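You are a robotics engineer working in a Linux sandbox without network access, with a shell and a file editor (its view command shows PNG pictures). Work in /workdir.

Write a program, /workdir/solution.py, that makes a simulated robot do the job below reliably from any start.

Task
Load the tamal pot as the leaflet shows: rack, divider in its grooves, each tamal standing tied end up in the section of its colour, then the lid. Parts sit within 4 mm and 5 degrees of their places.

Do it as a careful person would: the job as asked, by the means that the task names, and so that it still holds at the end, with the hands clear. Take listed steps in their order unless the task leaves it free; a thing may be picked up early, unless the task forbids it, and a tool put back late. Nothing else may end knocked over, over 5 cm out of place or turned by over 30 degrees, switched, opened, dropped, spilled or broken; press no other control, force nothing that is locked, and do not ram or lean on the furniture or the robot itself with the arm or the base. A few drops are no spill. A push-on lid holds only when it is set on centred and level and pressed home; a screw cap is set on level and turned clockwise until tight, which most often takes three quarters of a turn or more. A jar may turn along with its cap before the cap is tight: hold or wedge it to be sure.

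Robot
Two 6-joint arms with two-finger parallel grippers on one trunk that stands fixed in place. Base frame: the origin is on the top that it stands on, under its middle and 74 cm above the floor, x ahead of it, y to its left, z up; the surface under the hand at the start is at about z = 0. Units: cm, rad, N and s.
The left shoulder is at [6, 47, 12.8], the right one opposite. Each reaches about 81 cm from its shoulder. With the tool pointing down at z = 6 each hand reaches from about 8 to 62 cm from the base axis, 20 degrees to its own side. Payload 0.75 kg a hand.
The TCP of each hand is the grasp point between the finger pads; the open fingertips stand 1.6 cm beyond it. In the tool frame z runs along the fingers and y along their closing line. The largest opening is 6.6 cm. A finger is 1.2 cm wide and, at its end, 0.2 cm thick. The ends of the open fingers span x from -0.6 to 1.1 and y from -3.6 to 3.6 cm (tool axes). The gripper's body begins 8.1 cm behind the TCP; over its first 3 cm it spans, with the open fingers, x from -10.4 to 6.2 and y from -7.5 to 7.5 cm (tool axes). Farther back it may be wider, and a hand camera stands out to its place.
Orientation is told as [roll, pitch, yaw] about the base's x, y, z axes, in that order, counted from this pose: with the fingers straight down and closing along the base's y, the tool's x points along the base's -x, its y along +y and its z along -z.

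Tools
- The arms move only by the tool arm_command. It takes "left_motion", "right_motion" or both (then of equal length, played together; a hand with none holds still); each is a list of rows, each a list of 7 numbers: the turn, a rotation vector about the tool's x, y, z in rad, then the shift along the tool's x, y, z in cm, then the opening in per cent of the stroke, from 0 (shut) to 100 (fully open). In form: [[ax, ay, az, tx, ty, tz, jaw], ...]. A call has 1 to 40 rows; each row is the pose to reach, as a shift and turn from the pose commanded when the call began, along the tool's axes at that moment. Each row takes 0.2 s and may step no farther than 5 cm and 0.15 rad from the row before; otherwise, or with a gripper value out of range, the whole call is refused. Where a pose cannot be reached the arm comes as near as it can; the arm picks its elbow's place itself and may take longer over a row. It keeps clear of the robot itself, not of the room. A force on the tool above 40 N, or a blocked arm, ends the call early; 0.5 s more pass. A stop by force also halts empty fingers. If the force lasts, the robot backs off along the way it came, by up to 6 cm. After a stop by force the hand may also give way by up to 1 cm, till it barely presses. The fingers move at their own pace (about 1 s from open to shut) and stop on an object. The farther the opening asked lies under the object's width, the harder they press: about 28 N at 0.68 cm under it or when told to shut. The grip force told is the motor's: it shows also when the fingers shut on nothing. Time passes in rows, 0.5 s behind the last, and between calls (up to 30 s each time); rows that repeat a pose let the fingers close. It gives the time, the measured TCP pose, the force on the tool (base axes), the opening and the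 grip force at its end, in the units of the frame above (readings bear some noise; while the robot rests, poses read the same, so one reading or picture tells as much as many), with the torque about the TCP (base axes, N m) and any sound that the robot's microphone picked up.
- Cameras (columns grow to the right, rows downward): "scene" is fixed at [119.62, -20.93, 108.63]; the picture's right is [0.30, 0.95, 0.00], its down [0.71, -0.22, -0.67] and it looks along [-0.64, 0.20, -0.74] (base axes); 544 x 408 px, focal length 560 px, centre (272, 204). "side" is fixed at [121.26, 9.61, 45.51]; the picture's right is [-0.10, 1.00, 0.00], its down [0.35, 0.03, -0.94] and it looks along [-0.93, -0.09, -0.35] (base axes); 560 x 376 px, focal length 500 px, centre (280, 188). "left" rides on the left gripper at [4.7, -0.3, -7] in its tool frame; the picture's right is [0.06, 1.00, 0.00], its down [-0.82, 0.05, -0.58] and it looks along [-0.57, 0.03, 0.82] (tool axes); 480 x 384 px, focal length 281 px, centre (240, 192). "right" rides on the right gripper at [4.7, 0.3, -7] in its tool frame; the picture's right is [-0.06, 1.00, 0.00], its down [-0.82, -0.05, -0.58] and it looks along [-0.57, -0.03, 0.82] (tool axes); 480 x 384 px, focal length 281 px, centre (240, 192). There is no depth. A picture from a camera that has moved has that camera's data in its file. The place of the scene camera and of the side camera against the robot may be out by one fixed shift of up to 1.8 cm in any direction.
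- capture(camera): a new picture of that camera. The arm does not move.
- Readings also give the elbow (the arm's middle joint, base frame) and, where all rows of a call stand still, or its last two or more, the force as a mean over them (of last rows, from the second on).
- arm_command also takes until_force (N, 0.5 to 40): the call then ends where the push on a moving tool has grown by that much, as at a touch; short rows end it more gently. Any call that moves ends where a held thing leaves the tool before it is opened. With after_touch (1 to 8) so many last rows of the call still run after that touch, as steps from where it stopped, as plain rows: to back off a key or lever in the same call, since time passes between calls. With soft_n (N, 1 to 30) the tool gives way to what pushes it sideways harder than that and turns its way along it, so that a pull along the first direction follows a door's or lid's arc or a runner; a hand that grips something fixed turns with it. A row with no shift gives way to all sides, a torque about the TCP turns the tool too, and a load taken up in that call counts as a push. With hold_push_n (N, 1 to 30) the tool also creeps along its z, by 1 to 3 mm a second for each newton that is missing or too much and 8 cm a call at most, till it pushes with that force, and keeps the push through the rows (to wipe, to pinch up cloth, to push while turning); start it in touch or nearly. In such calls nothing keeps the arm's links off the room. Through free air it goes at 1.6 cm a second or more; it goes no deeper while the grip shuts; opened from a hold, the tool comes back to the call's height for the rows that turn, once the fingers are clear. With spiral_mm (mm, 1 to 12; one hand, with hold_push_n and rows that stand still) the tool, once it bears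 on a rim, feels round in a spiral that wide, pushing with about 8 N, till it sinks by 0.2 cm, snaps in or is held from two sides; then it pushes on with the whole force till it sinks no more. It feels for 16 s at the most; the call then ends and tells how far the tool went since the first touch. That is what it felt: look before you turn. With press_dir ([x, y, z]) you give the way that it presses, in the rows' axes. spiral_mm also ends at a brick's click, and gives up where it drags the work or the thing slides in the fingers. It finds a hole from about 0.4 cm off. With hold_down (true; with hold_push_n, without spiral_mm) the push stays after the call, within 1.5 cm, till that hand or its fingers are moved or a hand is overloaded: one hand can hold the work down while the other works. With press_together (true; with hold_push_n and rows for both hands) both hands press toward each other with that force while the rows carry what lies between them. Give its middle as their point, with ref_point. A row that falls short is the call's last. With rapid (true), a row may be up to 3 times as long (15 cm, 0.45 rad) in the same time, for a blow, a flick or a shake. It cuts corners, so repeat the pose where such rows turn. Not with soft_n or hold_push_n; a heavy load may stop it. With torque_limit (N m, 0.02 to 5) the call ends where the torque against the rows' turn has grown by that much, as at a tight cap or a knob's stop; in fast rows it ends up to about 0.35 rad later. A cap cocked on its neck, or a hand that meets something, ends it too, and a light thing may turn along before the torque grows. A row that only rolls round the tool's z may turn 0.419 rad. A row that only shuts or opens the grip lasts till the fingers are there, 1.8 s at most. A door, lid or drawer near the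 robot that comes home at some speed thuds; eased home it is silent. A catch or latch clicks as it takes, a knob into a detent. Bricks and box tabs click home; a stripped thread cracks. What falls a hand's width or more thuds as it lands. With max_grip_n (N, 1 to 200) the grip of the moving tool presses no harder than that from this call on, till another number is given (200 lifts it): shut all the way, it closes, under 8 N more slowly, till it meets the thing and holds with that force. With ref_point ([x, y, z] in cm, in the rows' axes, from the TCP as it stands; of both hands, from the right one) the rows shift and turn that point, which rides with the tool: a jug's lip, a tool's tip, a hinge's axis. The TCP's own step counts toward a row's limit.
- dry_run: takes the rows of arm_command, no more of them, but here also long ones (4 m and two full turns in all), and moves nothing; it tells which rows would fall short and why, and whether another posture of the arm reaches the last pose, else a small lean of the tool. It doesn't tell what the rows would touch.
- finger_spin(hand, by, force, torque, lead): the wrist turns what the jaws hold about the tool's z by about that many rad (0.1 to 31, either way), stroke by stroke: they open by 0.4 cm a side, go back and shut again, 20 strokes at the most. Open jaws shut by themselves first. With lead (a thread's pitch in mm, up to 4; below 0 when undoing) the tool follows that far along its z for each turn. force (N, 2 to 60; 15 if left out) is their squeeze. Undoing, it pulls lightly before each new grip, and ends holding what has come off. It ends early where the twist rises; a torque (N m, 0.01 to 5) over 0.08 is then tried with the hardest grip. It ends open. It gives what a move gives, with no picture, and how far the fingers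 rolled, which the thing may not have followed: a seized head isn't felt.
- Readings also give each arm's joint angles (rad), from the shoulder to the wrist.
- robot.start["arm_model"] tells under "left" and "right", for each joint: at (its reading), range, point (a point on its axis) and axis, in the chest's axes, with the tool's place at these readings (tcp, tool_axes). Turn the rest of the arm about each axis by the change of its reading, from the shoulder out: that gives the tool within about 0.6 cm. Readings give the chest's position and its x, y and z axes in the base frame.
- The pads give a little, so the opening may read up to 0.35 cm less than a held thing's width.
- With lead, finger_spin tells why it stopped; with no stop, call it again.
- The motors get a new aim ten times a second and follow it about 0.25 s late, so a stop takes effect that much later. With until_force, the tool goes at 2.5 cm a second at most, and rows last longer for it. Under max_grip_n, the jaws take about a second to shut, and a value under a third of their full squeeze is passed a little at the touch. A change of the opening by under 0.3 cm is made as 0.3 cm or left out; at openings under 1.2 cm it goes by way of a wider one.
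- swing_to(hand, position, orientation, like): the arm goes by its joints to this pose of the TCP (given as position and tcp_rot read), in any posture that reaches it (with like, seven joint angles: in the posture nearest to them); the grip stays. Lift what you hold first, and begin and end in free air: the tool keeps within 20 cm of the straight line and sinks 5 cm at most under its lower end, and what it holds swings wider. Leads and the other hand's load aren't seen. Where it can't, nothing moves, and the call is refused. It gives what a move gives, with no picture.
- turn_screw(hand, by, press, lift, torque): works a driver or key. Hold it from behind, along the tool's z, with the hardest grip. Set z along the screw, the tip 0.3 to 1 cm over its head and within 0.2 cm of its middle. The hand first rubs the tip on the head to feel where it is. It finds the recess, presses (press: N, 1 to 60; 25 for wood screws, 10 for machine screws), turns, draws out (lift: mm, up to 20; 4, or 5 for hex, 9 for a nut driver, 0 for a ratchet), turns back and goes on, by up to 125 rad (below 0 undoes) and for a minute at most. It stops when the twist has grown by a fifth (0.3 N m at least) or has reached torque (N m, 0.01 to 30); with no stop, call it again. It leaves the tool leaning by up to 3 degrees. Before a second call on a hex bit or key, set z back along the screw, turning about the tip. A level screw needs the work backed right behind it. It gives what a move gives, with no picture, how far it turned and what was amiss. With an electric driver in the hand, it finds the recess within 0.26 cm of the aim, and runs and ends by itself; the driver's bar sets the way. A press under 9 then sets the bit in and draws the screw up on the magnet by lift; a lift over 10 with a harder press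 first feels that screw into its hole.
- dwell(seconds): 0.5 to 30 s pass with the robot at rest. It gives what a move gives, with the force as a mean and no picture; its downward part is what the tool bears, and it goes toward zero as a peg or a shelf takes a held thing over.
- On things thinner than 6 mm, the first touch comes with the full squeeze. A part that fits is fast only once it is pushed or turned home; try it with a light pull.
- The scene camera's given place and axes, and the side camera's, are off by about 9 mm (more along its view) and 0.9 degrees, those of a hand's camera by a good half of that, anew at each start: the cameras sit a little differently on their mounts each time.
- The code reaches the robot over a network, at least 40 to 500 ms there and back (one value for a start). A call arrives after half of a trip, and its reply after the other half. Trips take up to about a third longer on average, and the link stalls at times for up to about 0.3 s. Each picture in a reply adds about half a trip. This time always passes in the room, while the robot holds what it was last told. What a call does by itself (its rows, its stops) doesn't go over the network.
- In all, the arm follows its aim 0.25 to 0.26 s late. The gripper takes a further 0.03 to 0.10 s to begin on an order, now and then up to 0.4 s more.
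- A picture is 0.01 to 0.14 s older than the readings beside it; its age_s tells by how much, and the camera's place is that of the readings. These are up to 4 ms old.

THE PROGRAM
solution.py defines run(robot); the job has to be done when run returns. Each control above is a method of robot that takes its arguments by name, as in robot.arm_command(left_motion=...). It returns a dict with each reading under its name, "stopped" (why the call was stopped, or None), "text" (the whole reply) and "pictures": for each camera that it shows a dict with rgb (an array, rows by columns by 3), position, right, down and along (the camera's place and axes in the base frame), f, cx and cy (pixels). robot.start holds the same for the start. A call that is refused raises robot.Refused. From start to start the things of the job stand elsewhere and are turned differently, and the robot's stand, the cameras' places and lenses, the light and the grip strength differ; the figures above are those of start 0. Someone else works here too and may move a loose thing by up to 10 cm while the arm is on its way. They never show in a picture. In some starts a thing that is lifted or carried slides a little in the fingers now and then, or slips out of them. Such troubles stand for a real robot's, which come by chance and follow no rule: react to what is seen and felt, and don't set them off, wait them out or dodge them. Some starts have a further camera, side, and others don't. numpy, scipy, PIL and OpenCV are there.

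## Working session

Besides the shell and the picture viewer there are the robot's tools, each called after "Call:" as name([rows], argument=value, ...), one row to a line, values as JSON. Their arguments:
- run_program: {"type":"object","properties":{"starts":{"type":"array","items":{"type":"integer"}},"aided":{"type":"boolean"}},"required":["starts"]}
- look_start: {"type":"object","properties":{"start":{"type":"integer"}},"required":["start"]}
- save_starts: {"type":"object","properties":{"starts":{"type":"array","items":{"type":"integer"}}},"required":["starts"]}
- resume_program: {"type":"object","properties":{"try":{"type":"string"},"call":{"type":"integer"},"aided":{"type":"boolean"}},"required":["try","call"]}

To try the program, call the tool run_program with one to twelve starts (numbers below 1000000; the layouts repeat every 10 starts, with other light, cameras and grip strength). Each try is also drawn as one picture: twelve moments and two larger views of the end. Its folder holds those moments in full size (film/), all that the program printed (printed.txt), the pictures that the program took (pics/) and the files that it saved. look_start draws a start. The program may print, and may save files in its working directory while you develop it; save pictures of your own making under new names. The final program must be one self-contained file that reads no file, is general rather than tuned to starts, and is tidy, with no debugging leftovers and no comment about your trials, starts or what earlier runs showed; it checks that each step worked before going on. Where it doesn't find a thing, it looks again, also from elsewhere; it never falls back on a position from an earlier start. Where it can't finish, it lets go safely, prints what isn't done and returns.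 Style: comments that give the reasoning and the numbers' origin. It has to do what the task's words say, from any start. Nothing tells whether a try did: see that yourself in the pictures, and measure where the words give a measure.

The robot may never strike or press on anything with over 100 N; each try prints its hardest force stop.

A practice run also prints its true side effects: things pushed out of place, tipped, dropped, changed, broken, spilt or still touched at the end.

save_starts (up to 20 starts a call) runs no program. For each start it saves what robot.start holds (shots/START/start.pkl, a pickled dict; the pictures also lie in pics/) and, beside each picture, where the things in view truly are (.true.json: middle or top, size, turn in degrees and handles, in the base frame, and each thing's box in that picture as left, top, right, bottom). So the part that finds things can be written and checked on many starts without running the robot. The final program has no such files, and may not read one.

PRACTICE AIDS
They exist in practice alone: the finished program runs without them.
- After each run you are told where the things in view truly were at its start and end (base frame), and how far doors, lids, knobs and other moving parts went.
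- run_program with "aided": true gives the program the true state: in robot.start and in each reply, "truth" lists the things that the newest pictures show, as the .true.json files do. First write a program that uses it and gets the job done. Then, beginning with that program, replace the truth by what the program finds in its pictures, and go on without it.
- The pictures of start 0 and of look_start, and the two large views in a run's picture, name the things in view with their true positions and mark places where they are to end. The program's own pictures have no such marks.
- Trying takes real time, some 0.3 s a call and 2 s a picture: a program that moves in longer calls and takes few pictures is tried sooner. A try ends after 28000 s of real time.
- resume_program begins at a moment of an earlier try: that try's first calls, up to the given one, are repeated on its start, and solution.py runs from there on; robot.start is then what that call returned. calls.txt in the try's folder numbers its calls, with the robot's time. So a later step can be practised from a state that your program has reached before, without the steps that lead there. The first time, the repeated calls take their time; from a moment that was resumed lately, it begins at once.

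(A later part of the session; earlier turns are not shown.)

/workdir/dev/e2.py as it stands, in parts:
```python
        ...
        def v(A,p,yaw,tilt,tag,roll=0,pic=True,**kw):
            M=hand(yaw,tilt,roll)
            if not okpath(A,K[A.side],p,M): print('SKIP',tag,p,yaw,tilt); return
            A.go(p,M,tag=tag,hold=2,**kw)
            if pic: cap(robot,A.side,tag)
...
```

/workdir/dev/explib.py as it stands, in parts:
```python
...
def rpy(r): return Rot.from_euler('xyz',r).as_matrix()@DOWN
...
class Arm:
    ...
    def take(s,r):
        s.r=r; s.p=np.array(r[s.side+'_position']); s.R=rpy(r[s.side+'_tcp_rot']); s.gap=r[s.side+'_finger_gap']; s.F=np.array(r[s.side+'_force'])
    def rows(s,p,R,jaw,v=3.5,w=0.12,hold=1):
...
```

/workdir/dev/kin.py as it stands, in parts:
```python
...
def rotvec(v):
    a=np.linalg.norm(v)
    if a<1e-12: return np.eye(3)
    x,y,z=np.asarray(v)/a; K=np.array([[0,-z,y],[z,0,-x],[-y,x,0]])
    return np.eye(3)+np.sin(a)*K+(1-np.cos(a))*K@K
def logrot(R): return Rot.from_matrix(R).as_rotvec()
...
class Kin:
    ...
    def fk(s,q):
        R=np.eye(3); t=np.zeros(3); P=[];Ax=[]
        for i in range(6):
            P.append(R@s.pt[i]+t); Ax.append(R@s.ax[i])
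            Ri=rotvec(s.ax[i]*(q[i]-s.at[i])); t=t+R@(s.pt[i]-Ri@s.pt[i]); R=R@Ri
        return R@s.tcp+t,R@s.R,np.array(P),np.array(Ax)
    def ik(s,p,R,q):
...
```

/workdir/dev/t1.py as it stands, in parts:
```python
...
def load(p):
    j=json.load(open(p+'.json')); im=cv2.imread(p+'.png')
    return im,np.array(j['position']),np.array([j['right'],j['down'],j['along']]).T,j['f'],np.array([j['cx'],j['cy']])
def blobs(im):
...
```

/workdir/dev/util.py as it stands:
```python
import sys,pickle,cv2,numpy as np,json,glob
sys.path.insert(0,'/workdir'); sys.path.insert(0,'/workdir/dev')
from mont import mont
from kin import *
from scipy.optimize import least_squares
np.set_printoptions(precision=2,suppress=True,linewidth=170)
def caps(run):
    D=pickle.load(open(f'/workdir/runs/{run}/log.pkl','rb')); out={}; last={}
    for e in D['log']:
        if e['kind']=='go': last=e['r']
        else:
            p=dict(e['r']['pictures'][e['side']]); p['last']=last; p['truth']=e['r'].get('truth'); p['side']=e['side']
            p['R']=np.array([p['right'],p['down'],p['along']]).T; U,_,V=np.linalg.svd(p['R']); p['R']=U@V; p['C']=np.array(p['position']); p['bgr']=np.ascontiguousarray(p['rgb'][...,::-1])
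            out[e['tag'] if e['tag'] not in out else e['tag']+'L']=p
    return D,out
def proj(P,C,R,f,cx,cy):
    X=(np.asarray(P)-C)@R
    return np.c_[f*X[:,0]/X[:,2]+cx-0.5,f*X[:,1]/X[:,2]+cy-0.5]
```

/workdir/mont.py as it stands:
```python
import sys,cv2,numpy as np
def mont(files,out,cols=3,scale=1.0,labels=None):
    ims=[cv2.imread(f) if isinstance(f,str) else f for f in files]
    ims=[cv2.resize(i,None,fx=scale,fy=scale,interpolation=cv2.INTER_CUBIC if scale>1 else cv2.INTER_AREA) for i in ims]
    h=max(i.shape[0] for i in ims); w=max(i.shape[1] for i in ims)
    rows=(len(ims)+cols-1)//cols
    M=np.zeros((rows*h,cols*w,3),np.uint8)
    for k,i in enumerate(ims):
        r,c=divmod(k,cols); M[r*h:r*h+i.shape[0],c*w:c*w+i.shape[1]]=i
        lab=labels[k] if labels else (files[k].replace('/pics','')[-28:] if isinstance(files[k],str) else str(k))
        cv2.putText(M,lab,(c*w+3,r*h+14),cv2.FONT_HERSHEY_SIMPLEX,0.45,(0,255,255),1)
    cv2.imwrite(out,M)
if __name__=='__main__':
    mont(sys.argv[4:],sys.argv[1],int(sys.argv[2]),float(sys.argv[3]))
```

```bash
cd /workdir/dev; cat > t4.py <<'E'
from util import *
from t1 import blobs
from explib import rpy
from scipy.spatial import cKDTree
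D,V=caps('004_start4'); K=Kin(D['start'],'right')
def holes(r,z,c=(42.8,-18.0),yaw=135):
    return np.array([[c[0]+r[k]*np.cos(np.radians(yaw+360*i/n)),c[1]+r[k]*np.sin(np.radians(yaw+360*i/n)),z] for k,n in enumerate((6,12,18)) for i in range(n)])
# nominal mount
s=D['start']; p=s['pictures']['right']; Rt=rpy(s['right_tcp_rot']); Rc=np.array([p['right'],p['down'],p['along']]).T
Rm=Rt.T@Rc; tm=Rt.T@(p['position']-s['right_position']); print(Rm.round(4).tolist(),tm)
obs=[]
for k,p in V.items():
    if not(k.startswith('rack') or k.startswith('step') or k in('div0',)): continue
    if k=='div0': continue
    b=blobs(p['bgr'])[:,:2]; T=cKDTree(b); H=holes((2.2,4.2,6.2),3.7)
    best=min((np.minimum(T.query(proj(H,p['C']+[dx,dy,0],p['R'],p['f'],p['cx'],p['cy']))[0],6).sum(),dx,dy) for dx in np.arange(-2.5,2.5,.2) for dy in np.arange(-2.5,2.5,.2))
    x=np.array([best[1],best[2],0,0,0,0.])
    f=lambda x:proj(H,p['C']+x[:3],rotvec(np.radians(x[3:]))@p['R'],p['f'],p['cx'],p['cy'])
    for th in(6,4,2,1.2):
        d,i=T.query(f(x)); m=d<th
        x=least_squares(lambda x:(f(x)[m]-b[i[m]]).ravel(),x).x
    Rt=p['R']@Rm.T; pt=p['C']-Rt@tm
    q=K.ik(pt,Rt,np.array(p['last']['right_joint angles'])[Kin.J])
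    obs.append((k,p,q,m,b[i[m]]))
def res(x,mode):
    out=[]
    H=holes((2.2+x[12],4.2+x[13],6.2+x[14]),3.7+x[15])
    for k,p,q,m,uv in obs:
        dq=np.radians(x[:6]).copy()
        if mode:
            pt,Rt,P,A=K.fk(q)
            M=[(0.8,(P[1]+P[2])/2,1),(0.6,P[3],2),(0.3,P[4],3),(0.9,P[5],4)]
            tau=np.array([sum(np.cross(c-P[j],[0,0,-9.8*mm])@A[j]/100 for mm,c,l in M if l>=j) for j in range(6)])
            dq+=np.radians(x[16:22])*tau
        pt,Rt,_,_=K.fk(q+dq)
        out.append((proj(H[m],pt+Rt@(tm+x[6:9]),Rt@rotvec(np.radians(x[9:12]))@Rm,p['f'],p['cx'],p['cy'])-uv).ravel())
    return np.r_[np.concatenate(out)/0.3,x[:6]/3,x[6:9]/0.4,x[9:12]/0.5,x[16:22]/0.5]
for mode in(0,1):
    s=least_squares(res,np.zeros(22),args=(mode,)); x=s.x
    print('rms px',np.sqrt((s.fun[:-18]**2).mean())*0.3,'dq',x[:6],'mount',x[6:12],'geom',x[12:16],'comp',x[16:])
    print('   sd',np.sqrt(np.diag(np.linalg.inv(s.jac.T@s.jac))))
# friction
for side in('right','left'):
    K=Kin(D['start'],side); prev=None; rows=[]
    for e in D['log']:
        if e['kind']=='go' and e['side']==side:
            r=e['r']; q=np.array(r[side+'_joint angles'])[Kin.J]
            if prev is None:
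                s0=D['start']; a=logrot(rpy(s0[side+'_tcp_rot']).T@e['R'])
            qc=K.ik(e['p'],e['R'],q)
            if prev is not None: rows.append(np.r_[q-qc,qc-prev])
            prev=qc
    rows=np.array(rows)
    for j in range(6):
        a=rows[:,j]*1000; d=rows[:,6+j]
        print(side,j,'up: %.1f +- %.1f'%(a[d>0.04].mean(),a[d>0.04].std()),'down: %.1f +- %.1f'%(a[d<-0.04].mean(),a[d<-0.04].std()),'range',a.min().round(1),a.max().round(1))
E
python3 t4.py
```

```text
[[-0.0587, -0.8162, -0.5748], [0.9983, -0.0489, -0.0325], [-0.0017, -0.5756, 0.8176]] [ 4.78  0.3  -7.08]
rms px 0.3760990025626802 dq [-0.15 -0.28 -0.72  2.01 -0.59  1.74] mount [ 0.52  0.16  0.04 -0.1  -0.98  0.03] geom [-0.07 -0.1  -0.12  0.62] comp [0. 0. 0. 0. 0. 0.]
   sd [0.02 0.06 0.05 0.03 0.05 0.49 0.02 0.05 0.03 0.04 0.04 0.49 0.   0.01 0.01 0.05 0.5  0.5  0.5  0.5  0.5  0.5 ]
rms px 0.22660774841868603 dq [-0.28 -2.27  5.59  2.17 -0.84  1.63] mount [ 0.35  0.24 -0.01  0.07 -0.55  0.02] geom [-0.07 -0.09 -0.1   0.9 ] comp [ 0.    0.16 -1.24  2.79  1.94  0.  ]
   sd [0.02 0.1  0.49 0.03 0.05 0.49 0.02 0.05 0.12 0.04 0.05 0.49 0.   0.01 0.01 0.13 0.5  0.01 0.11 0.27 0.24 0.5 ]
right 0 up: -4.2 +- 3.6 down: 0.2 +- 2.7 range -11.4 7.2
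right 1 up: -10.9 +- 4.0 down: 10.8 +- 4.0 range -17.7 18.2
right 2 up: -2.0 +- 6.8 down: 13.9 +- 5.7 range -12.1 22.2
right 3 up: 8.7 +- 3.7 down: 12.5 +- 4.7 range -6.9 18.8
right 4 up: -5.9 +- 4.5 down: 0.4 +- 4.5 range -13.2 8.8
right 5 up: -7.0 +- 4.2 down: 2.5 +- 4.3 range -16.7 9.8
left 0 up: 0.8 +- 4.3 down: 3.8 +- 4.3 range -7.3 7.9
left 1 up: -3.6 +- 4.4 down: 9.8 +- 8.2 range -11.1 20.0
left 2 up: -3.1 +- 1.6 down: 4.2 +- 8.8 range -16.6 16.6
left 3 up: -5.3 +- 5.2 down: -11.7 +- 10.9 range -28.9 3.7
left 4 up: -2.0 +- 5.6 down: 0.7 +- 8.6 range -8.1 16.9
left 5 up: 3.4 +- 6.9 down: 8.4 +- 4.0 range -4.7 19.5
```

```bash
cd /workdir/dev; python3 - <<'E'
from util import *
D,V=caps('004_start4')
ks=['lid0','lid1','lid2','div0','pot0','pot1','pot2','pot5','pot7','div1','div2','div3','div4','div5','tray2','tray3']
mont([V[k]['bgr'] for k in ks],'../tmp/m.png',4,1,ks)
E
```

```text
(no output)
```

View /workdir/tmp/m.png

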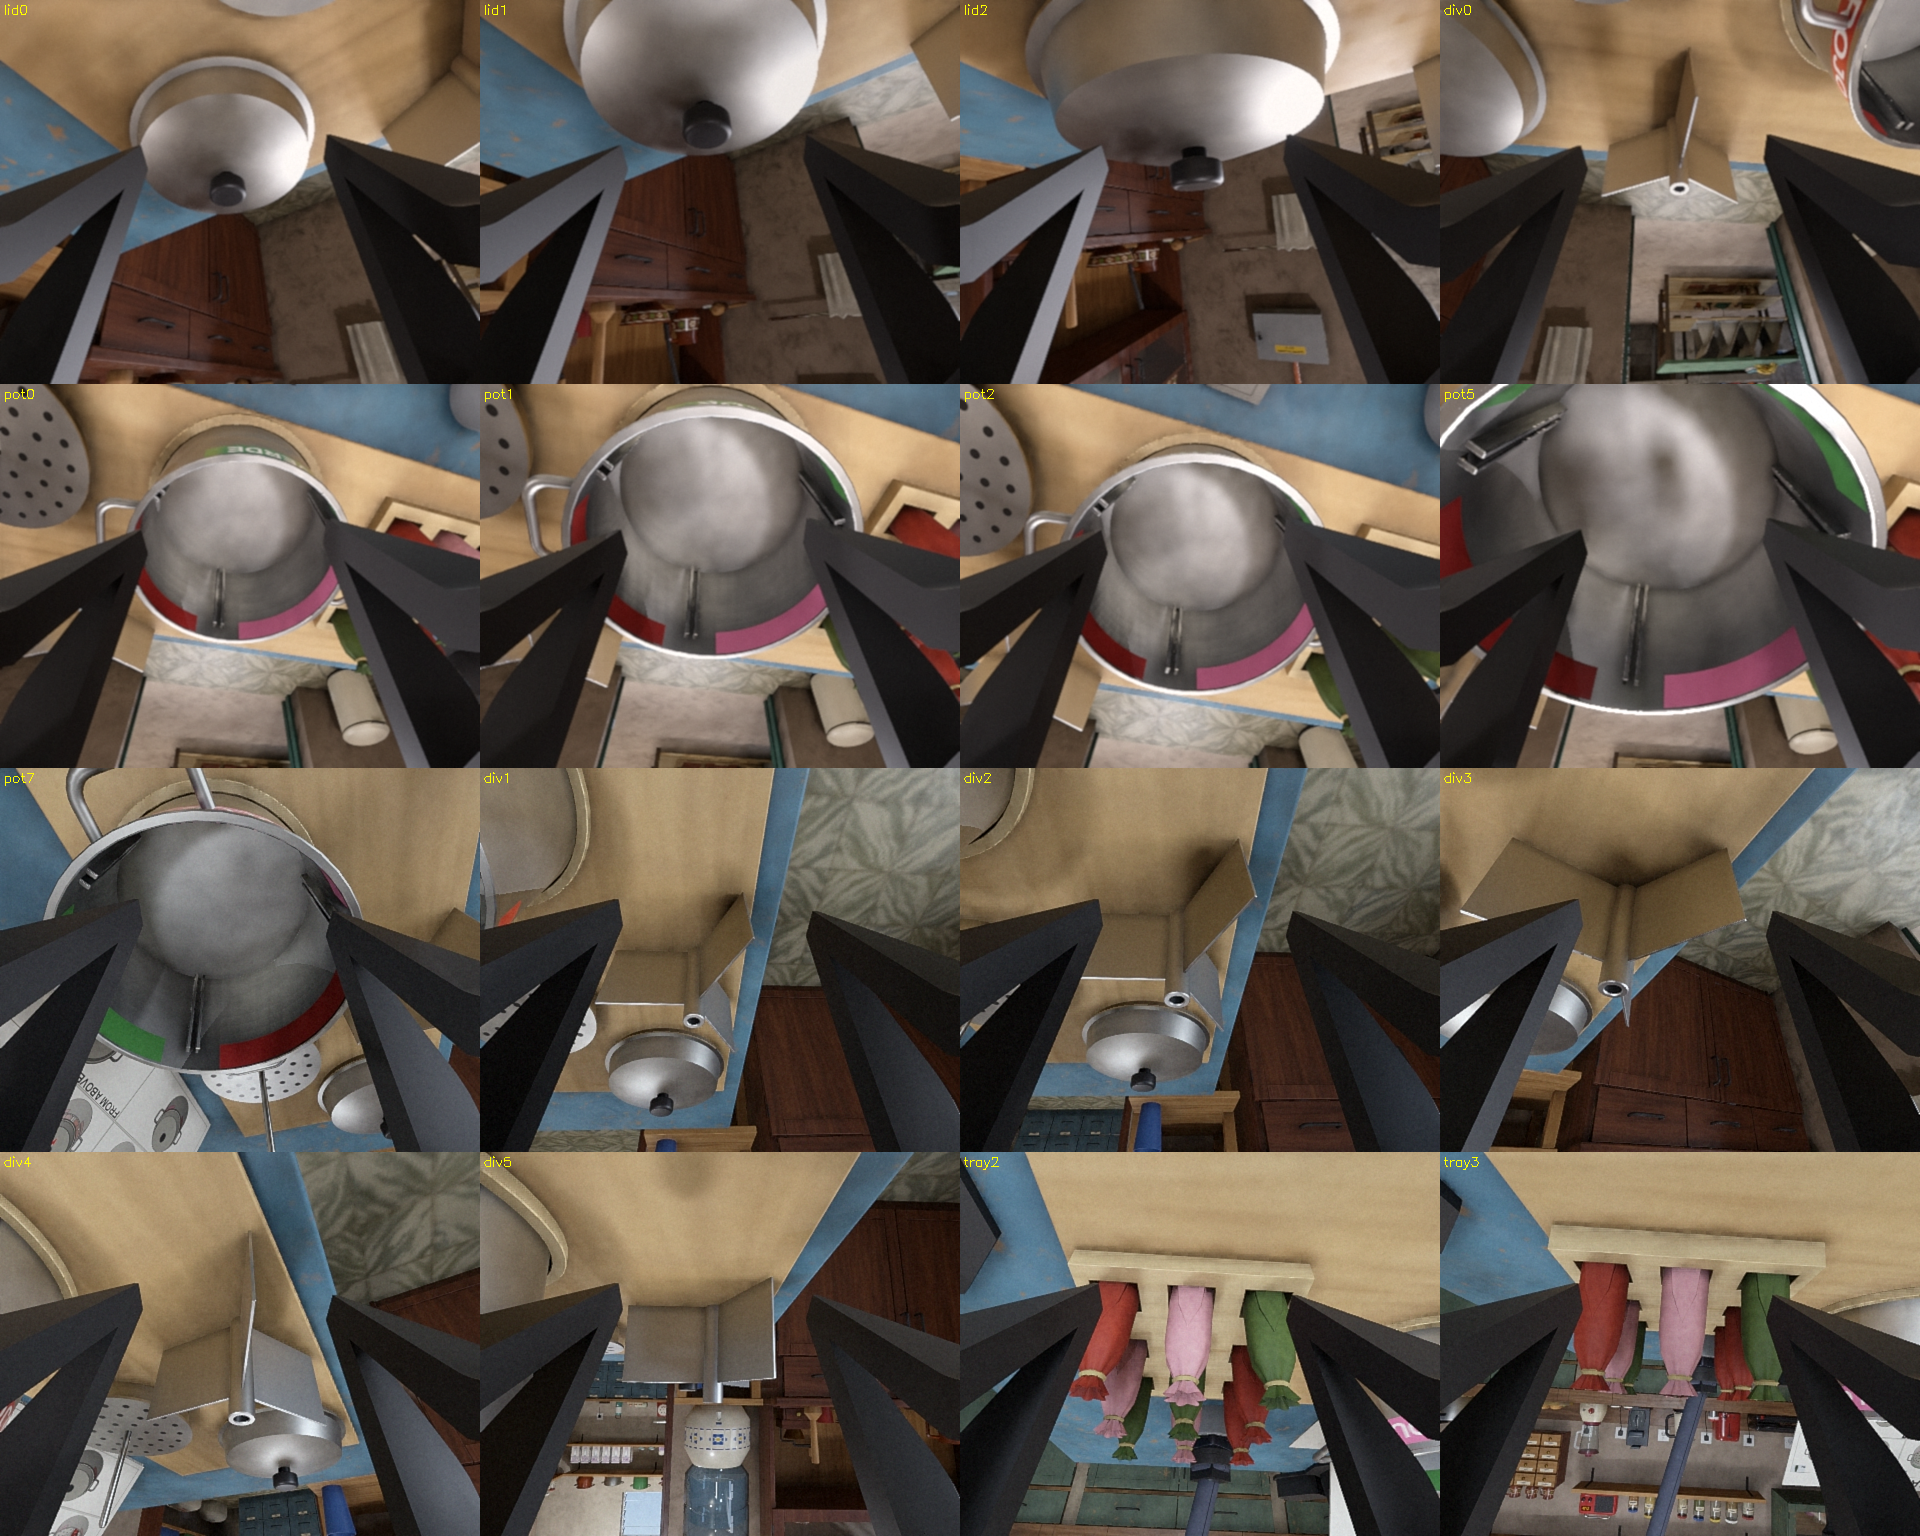

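```bash
cd /workdir/dev; python3 - <<'E'
from util import *
D,V=caps('004_start4')
ks=['jaw100','jaw50','jaw20','jaw0']
g=lambda im:(255*(im/255.)**0.7).astype(np.uint8)
mont([g(V[k]['bgr']) for k in ks],'../tmp/m.png',2,1.7,ks)
E
```

```text
(no output)
```

View /workdir/tmp/m.png

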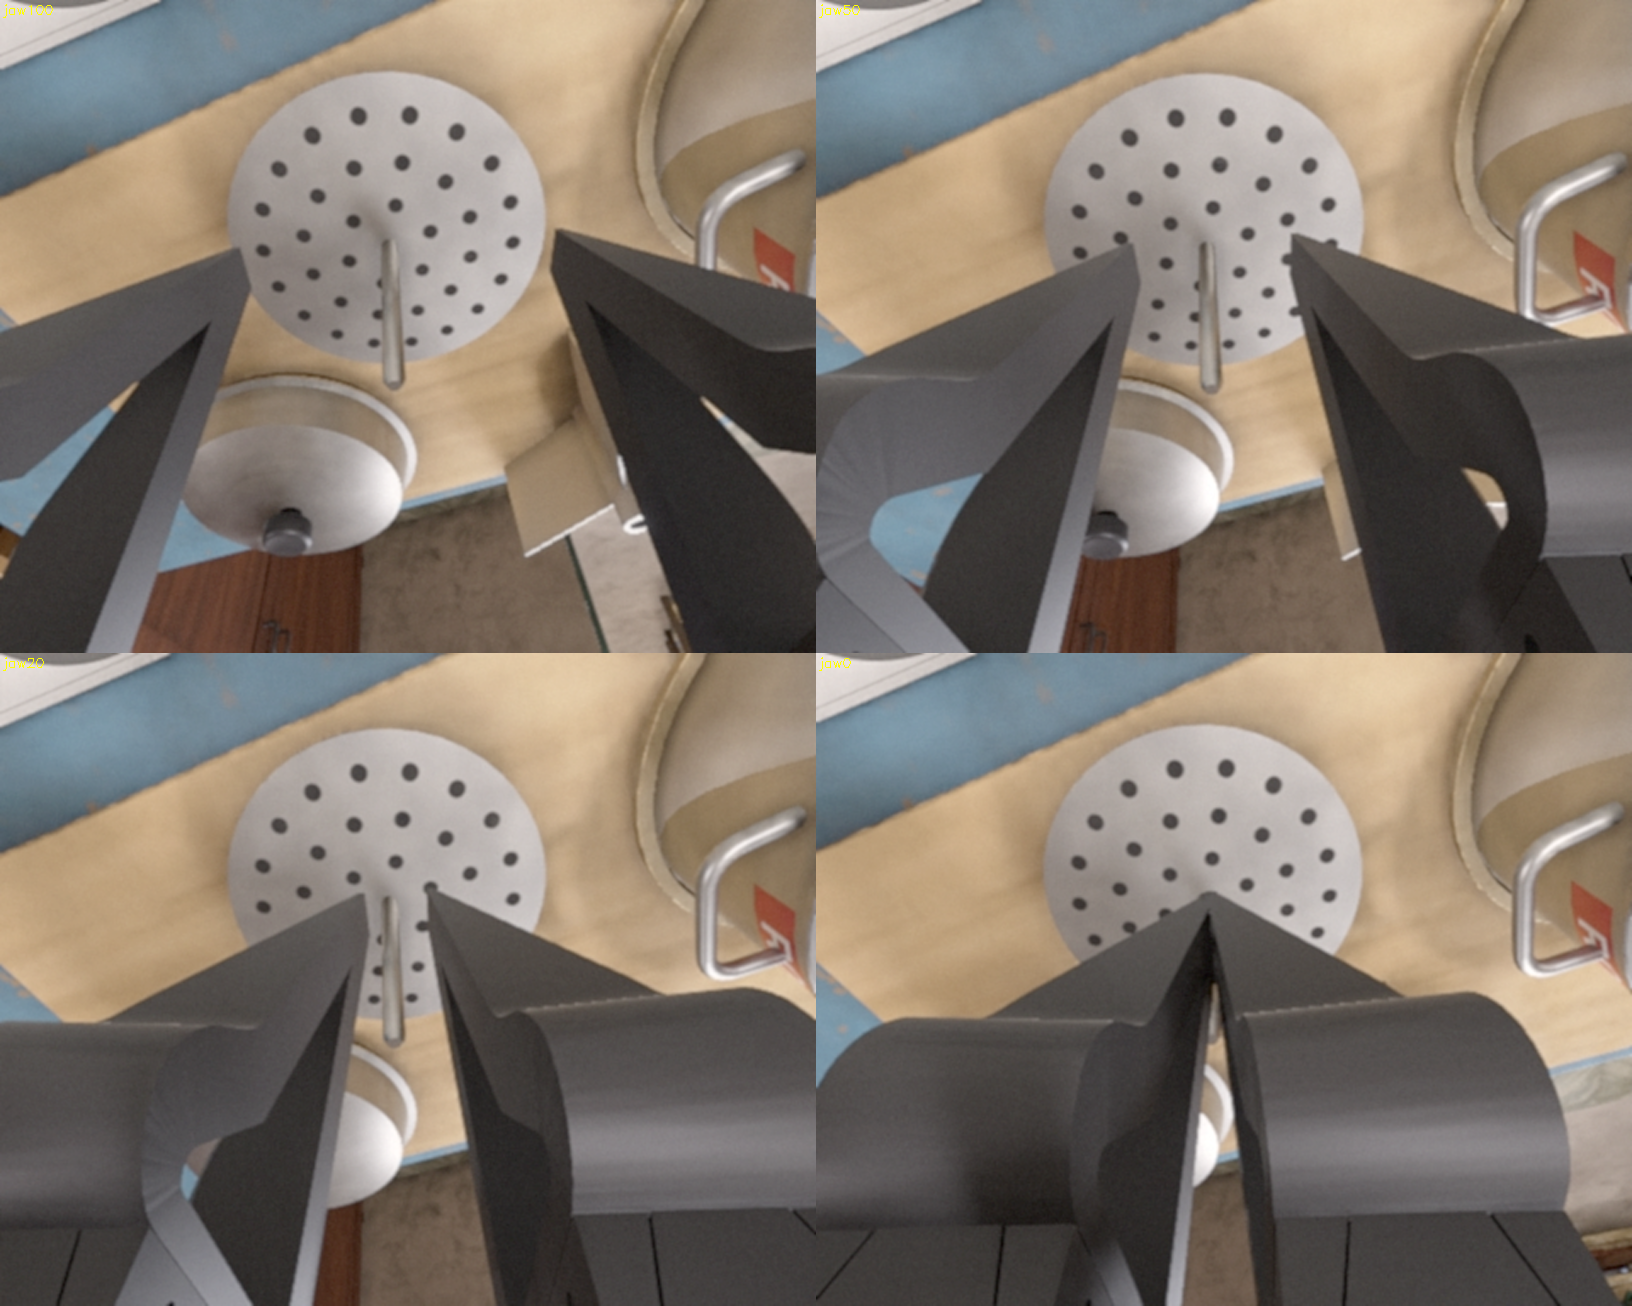

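```bash
cd /workdir/dev; cat > edg.py <<'E'
from util import *
def sample(img,uv):
    uv=np.asarray(uv,np.float32); sh=uv.shape[:-1]; uv=uv.reshape(-1,uv.shape[-2],2)
    return cv2.remap(img,uv[...,0],uv[...,1],cv2.INTER_LINEAR,borderMode=cv2.BORDER_REPLICATE).reshape(*sh,-1)
def lab(rgb): 
    L=cv2.cvtColor(rgb.astype(np.float32)/255,cv2.COLOR_RGB2Lab); return cv2.GaussianBlur(L,(0,0),0.6)
def measure(L,uv,n,kind,rng):
    """offset along n of the strongest edge; kind: 0 any, +1 brighter along n, -1 darker, 2 ridge"""
    s=np.arange(-rng-3,rng+3.01,0.5); t=np.c_[-n[:,1],n[:,0]]
    P=sum(sample(L,uv[:,None]+s[None,:,None]*n[:,None]+k*t[:,None]) for k in(-1.5,0,1.5))/3
    d=(P[:,8:-4]-P[:,4:-8])/2; s=s[6:-6]
    if kind==0: r=np.linalg.norm(d*[1,1.5,1.5],axis=2)
    elif kind==3: r=np.linalg.norm(d*[0,1.,1.],axis=2)
    elif kind==2: r=np.minimum(P[:,6:-6,0]-P[:,1:-11,0],P[:,6:-6,0]-P[:,11:-1,0])/2; r=(P[:,6:-6,0]-(P[:,3:-9,0]+P[:,9:-3,0])/2)*(r>0)
    else: r=d[...,0]*kind
    i=np.argmax(r*np.exp(-0.5*(s/rng)**2),1); k=np.arange(len(i))
    for _ in range(2):
        i=np.clip(i,1,len(s)-2); i=i+(r[k,i+1]>r[k,i])-(r[k,i-1]>r[k,i])*1
    ok=(i>0)&(i<len(s)-1); i=np.clip(i,1,len(s)-2)
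    a,b,c=r[k,i-1],r[k,i],r[k,i+1]
    return s[i]+0.25*np.clip((a-c)/np.minimum(a-2*b+c,-1e-6),-2,2), np.where(ok,b,0)
def seg(a,b,n): 
    a=np.array(a,float);b=np.array(b,float); u=np.linspace(0.08,0.92,n)[:,None]; return a+(b-a)*u,np.tile((b-a)/np.linalg.norm(b-a),(n,1))
def circ(r,z,n=72,a0=0,a1=360,c=(0,0)):
    a=np.radians(a0+(a1-a0)*(np.arange(n)+.5)/n); return np.c_[c[0]+r*np.cos(a),c[1]+r*np.sin(a),np.full(n,z)],np.c_[-np.sin(a),np.cos(a),0*a]
def pn(P,T,C,R,f,cx,cy):
    u=proj(P,C,R,f,cx,cy); t=proj(P+0.01*T,C,R,f,cx,cy)-u; t/=np.linalg.norm(t,axis=1)[:,None]; return u,np.c_[t[:,1],-t[:,0]]
E
cat > t5.py <<'E'
from edg import *
from explib import rpy
D,V=caps('004_start4')
s=D['start']
M={}
for side in('left','right'):
    ms=[]
    for f in glob.glob('../shots/*/start.pkl'):
        s=pickle.load(open(f,'rb')); p=s['pictures'][side]; Rt=rpy(s[side+'_tcp_rot']); Rc=np.array([p['right'],p['down'],p['along']]).T
        ms.append(np.r_[(Rt.T@Rc).ravel(),Rt.T@(p['position']-s[side+'_position'])])
    ms=np.array(ms); print(side,ms.mean(0).round(4).tolist(),ms.std(0).round(4))
    U,_,W=np.linalg.svd(ms.mean(0)[:9].reshape(3,3)); M[side]=(U@W,ms.mean(0)[9:])
pickle.dump(M,open('mount.pkl','wb'))
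# first guess of the corners from hand-read pixels at two openings
Rm,tm=M['right']
def tri(px):
    def r(X): return np.concatenate([proj([X+[0,sg*g/2,0]],tm,Rm,280.7,240,192)[0]-np.array(u)/1.7 for sg,g,u in px])
    return least_squares(r,[0,0,1.]).x
print('A-',tri([(-1,6.6,(238,248)),(-1,3.3,(1130-816,243)),(-1,1.31,(362,893-653))]))
print('A+',tri([(1,6.6,(558,229)),(1,3.3,(1293-816,234)),(1,1.31,(429,890-653))]))
print('B-',tri([(-1,6.6,(251,289)),(-1,3.3,(1140-816,284)),(-1,1.31,(369,933-653))]))
print('B+',tri([(1,6.6,(550,270)),(1,3.3,(1290-816,276)),(1,1.31,(429,930-653))]))
E
python3 t5.py
```

```text
left [0.0601, -0.8167, -0.5739, 0.9982, 0.0491, 0.0347, -0.0002, -0.575, 0.8182, 4.7293, -0.3045, -6.9014] [0.   0.   0.   0.   0.   0.   0.   0.   0.   0.05 0.07 0.02]
right [-0.0594, -0.8167, -0.574, 0.9982, -0.0486, -0.0343, 0.0001, -0.575, 0.8181, 4.7494, 0.2796, -7.0891] [0.   0.   0.   0.   0.   0.   0.   0.   0.   0.05 0.06 0.02]
A- [ 0.5  -0.28  2.16]
A+ [ 0.56 -0.18  2.04]
B- [-0.46 -0.22  2.1 ]
B+ [-0.44 -0.21  2.12]
```

```bash
cd /workdir/dev; cat > t6.py <<'E'
from edg import *
from explib import rpy
D,V=caps('004_start4'); M=pickle.load(open('mount.pkl','rb'))
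for side in M:
    o=[]
    for k,p in V.items():
        if p['side']!=side: continue
        r=p['last']; Rt=rpy(r[side+'_tcp_rot']); o.append(np.r_[Rt.T@(p['C']-r[side+'_position']),np.degrees(logrot((Rt@M[side][0]).T@p['R']))])
    print(side,np.mean(o,0),np.std(o,0).round(3).tolist())
# finger fit
views=[]
for f in sorted(glob.glob('../shots/*/start.pkl')):
    s=pickle.load(open(f,'rb'))
    for side in M: views.append((f.split('/')[2]+side,side,lab(s['pictures'][side]['rgb']),s[side+'_finger_gap']))
for k,p in V.items():
    if k.startswith('jaw') or k in('rack1','rack6','pot1','pot7','tray0','tray1','div3','pot9','pot8','rack12'):
        views.append(('4'+p['side'],p['side'],lab(p['rgb']),p['last'][p['side']+'_finger_gap']))
ids=sorted(set(v[0] for v in views))
g0=np.array([0.53,0.05,1.6, -0.45,0.02,1.6,  1.75,1.3, -1.9,0.3, 0.2])
def model(g,gap):
    out=[]
    for sg in(-1,1):
        m=lambda P:np.array([P[0],sg*(P[1]+gap/2),P[2]])
        A,B=g[0:3],g[3:6]; A2=A+[0,g[10],0]
        for a,b,n,pol in((A2,np.array([g[6],g[7],-1.8]),14,1),(A,B,5,-1),(B,np.array([g[8],g[9],-3.]),14,-1)):
            P,T=seg(m(a),m(b),n); out.append((P,T*sg*pol))
    return np.vstack([o[0] for o in out]),np.vstack([o[1] for o in out])
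def cam(side,x): return M[side][1]+x[:3],rotvec(np.radians(x[3:]))@M[side][0],280.7,240,192
# initial line directions from the right camera of this run
g=g0.copy(); X=np.zeros((len(ids),6))
def r0(y):
    g[6:10]=y; c=cam('right',[0,0.25,-.5,0,0,0]); o=[]
    for gap,sg,u,k in((6.6,-1,(0,335),0),(6.6,1,(816,297),0),(3.3,-1,(10,372),0),(3.3,1,(754,340),0),(1.31,-1,(110,368),0),(1.31,1,(660,342),0),(6.6,-1,(133,652),1),(6.6,1,(693,652),1),(3.3,-1,(247,652),1),(3.3,1,(572,652),1),(1.31,-1,(315,652),1),(1.31,1,(505,652),1)):
        a,b=((g[:3]+[0,g[10],0],[g[6],g[7],-1.8]),(g[3:6],[g[8],g[9],-3.]))[k]
        m=lambda P:np.array([P[0],sg*(P[1]+gap/2),P[2]])
        p=proj([m(a),m(b)],*c); t=p[1]-p[0]; t/=np.linalg.norm(t); d=np.array(u)/1.7-p[0]; o.append(t[0]*d[1]-t[1]*d[0])
    return o
s=least_squares(r0,g[6:10].copy()); g[6:10]=s.x; print(g,s.fun)
for i,idd in enumerate(ids):
    vs=[v for v in views if v[0]==idd and v[3]>6]; best=None
    _,side,L,gap=vs[0]; P,T=model(g,gap); gx=cv2.Sobel(L[...,0],cv2.CV_32F,1,0); gy=cv2.Sobel(L[...,0],cv2.CV_32F,0,1)
    G=cv2.GaussianBlur(np.dstack([gx,gy]),(0,0),1.5)
    for dx in np.arange(-.9,.91,.1):
      for dy in np.arange(-.9,.91,.1):
        for dz in np.arange(-.9,.91,.2):
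            u,n=pn(P,T,*cam(side,[dx,dy,dz,0,0,0])); sc=np.sqrt(np.maximum((sample(G,u[None])[0]*n).sum(1),0)).sum()
            if best is None or sc>best[0]: best=(sc,dx,dy,dz)
    X[i,:3]=best[1:]
for rng in(6,4,2.5,2):
    obs=[]
    for idd,side,L,gap in views:
        i=ids.index(idd); P,T=model(g,gap); u,n=pn(P,T,*cam(side,X[i])); d,w=measure(L,u,n,1,rng)
        ok=(w>2.5)&(u[:,0]>5)&(u[:,0]<475)&(u[:,1]<378)
        if gap<6: 
            k=np.arange(len(u))%33; ok&=~((k<14)&(u[:,1]>205))
        if gap<1: ok&=False
        obs.append((i,side,gap,ok,(u+d[:,None]*n)[ok],n[ok]))
    def res(z):
        g=z[:11]; X=z[11:].reshape(-1,6); o=[]
        for i,side,gap,ok,u,n in obs:
            if ok.any(): o.append(((proj(model(g,gap)[0][ok],*cam(side,X[i]))-u)*n).sum(1)/0.4)
        return np.r_[np.concatenate(o),(X/[.3,.3,.3,.35,.35,.35]).ravel(),(g-g0)/1]
    s=least_squares(res,np.r_[g,X.ravel()],loss='soft_l1',max_nfev=8); g=s.x[:11]; X=s.x[11:].reshape(-1,6)
    print(rng,np.median(np.abs(s.fun[:-len(s.x)]))*0.4,g)
for sd in('left','right'):
    k=[i for i,d in enumerate(ids) if d.endswith(sd)]; print(sd,X[k].mean(0),X[k].std(0))
print(X[ids.index('4right')],X[ids.index('4left')])
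ims=[]
for idd,side,L,gap in views[:3]+[v for v in views if 1<v[3]<6][:3]:
    im=(cv2.cvtColor(L,cv2.COLOR_Lab2BGR)*255).astype(np.uint8); u,n=pn(*model(g,gap),*cam(side,X[ids.index(idd)]))
    for a,b in zip(u,n): cv2.line(im,tuple(np.int32(a*16)),tuple(np.int32((a+4*b)*16)),(0,0,255),1,cv2.LINE_AA,4)
    ims.append(im)
mont(ims,'../tmp/m.png',3)
E
time python3 t6.py
```

```text
left [ 4.68 -0.3  -6.91  0.04  0.06 -0.03] [0.041, 0.057, 0.016, 0.038, 0.045, 0.048]
right [ 4.76  0.32 -7.09 -0.05  0.05 -0.03] [0.033, 0.029, 0.015, 0.045, 0.049, 0.048]
[ 0.53  0.05  1.6  -0.45  0.02  1.6   1.22  1.6  -2.45  0.56  0.2 ] [-1.95 -2.14  1.51  1.32 -1.46 -0.87  0.53 -2.71 -3.   -0.95 -4.12 -2.57]
6 0.2683058848750789 [ 0.51  0.01  1.6  -0.43 -0.02  1.55  1.22  1.61 -2.24  0.52  0.2 ]
4 0.19971138082144396 [ 0.51  0.    1.59 -0.46 -0.01  1.58  1.22  1.61 -2.11  0.45  0.2 ]
2.5 0.0831006549133313 [ 0.68  0.    1.55 -0.3  -0.01  1.54  1.37  1.62 -1.95  0.45  0.18]
2 0.08030702122373601 [ 0.96  0.    1.39 -0.02 -0.01  1.38  1.61  1.55 -1.62  0.44  0.17]
left [-0.02  0.05  0.1  -0.14  0.04 -0.16] [0.34 0.33 0.36 0.39 0.32 0.37]
right [ 0.01 -0.01 -0.14  0.23 -0.03  0.06] [0.32 0.34 0.56 0.34 0.26 0.33]
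[ 0.44  0.29 -0.67  0.23 -0.19  0.26] [ 0.18  0.1  -0.58 -0.27  0.09 -0.27]
real	0m59.099s
user	1m2.083s
sys	0m0.435s
```

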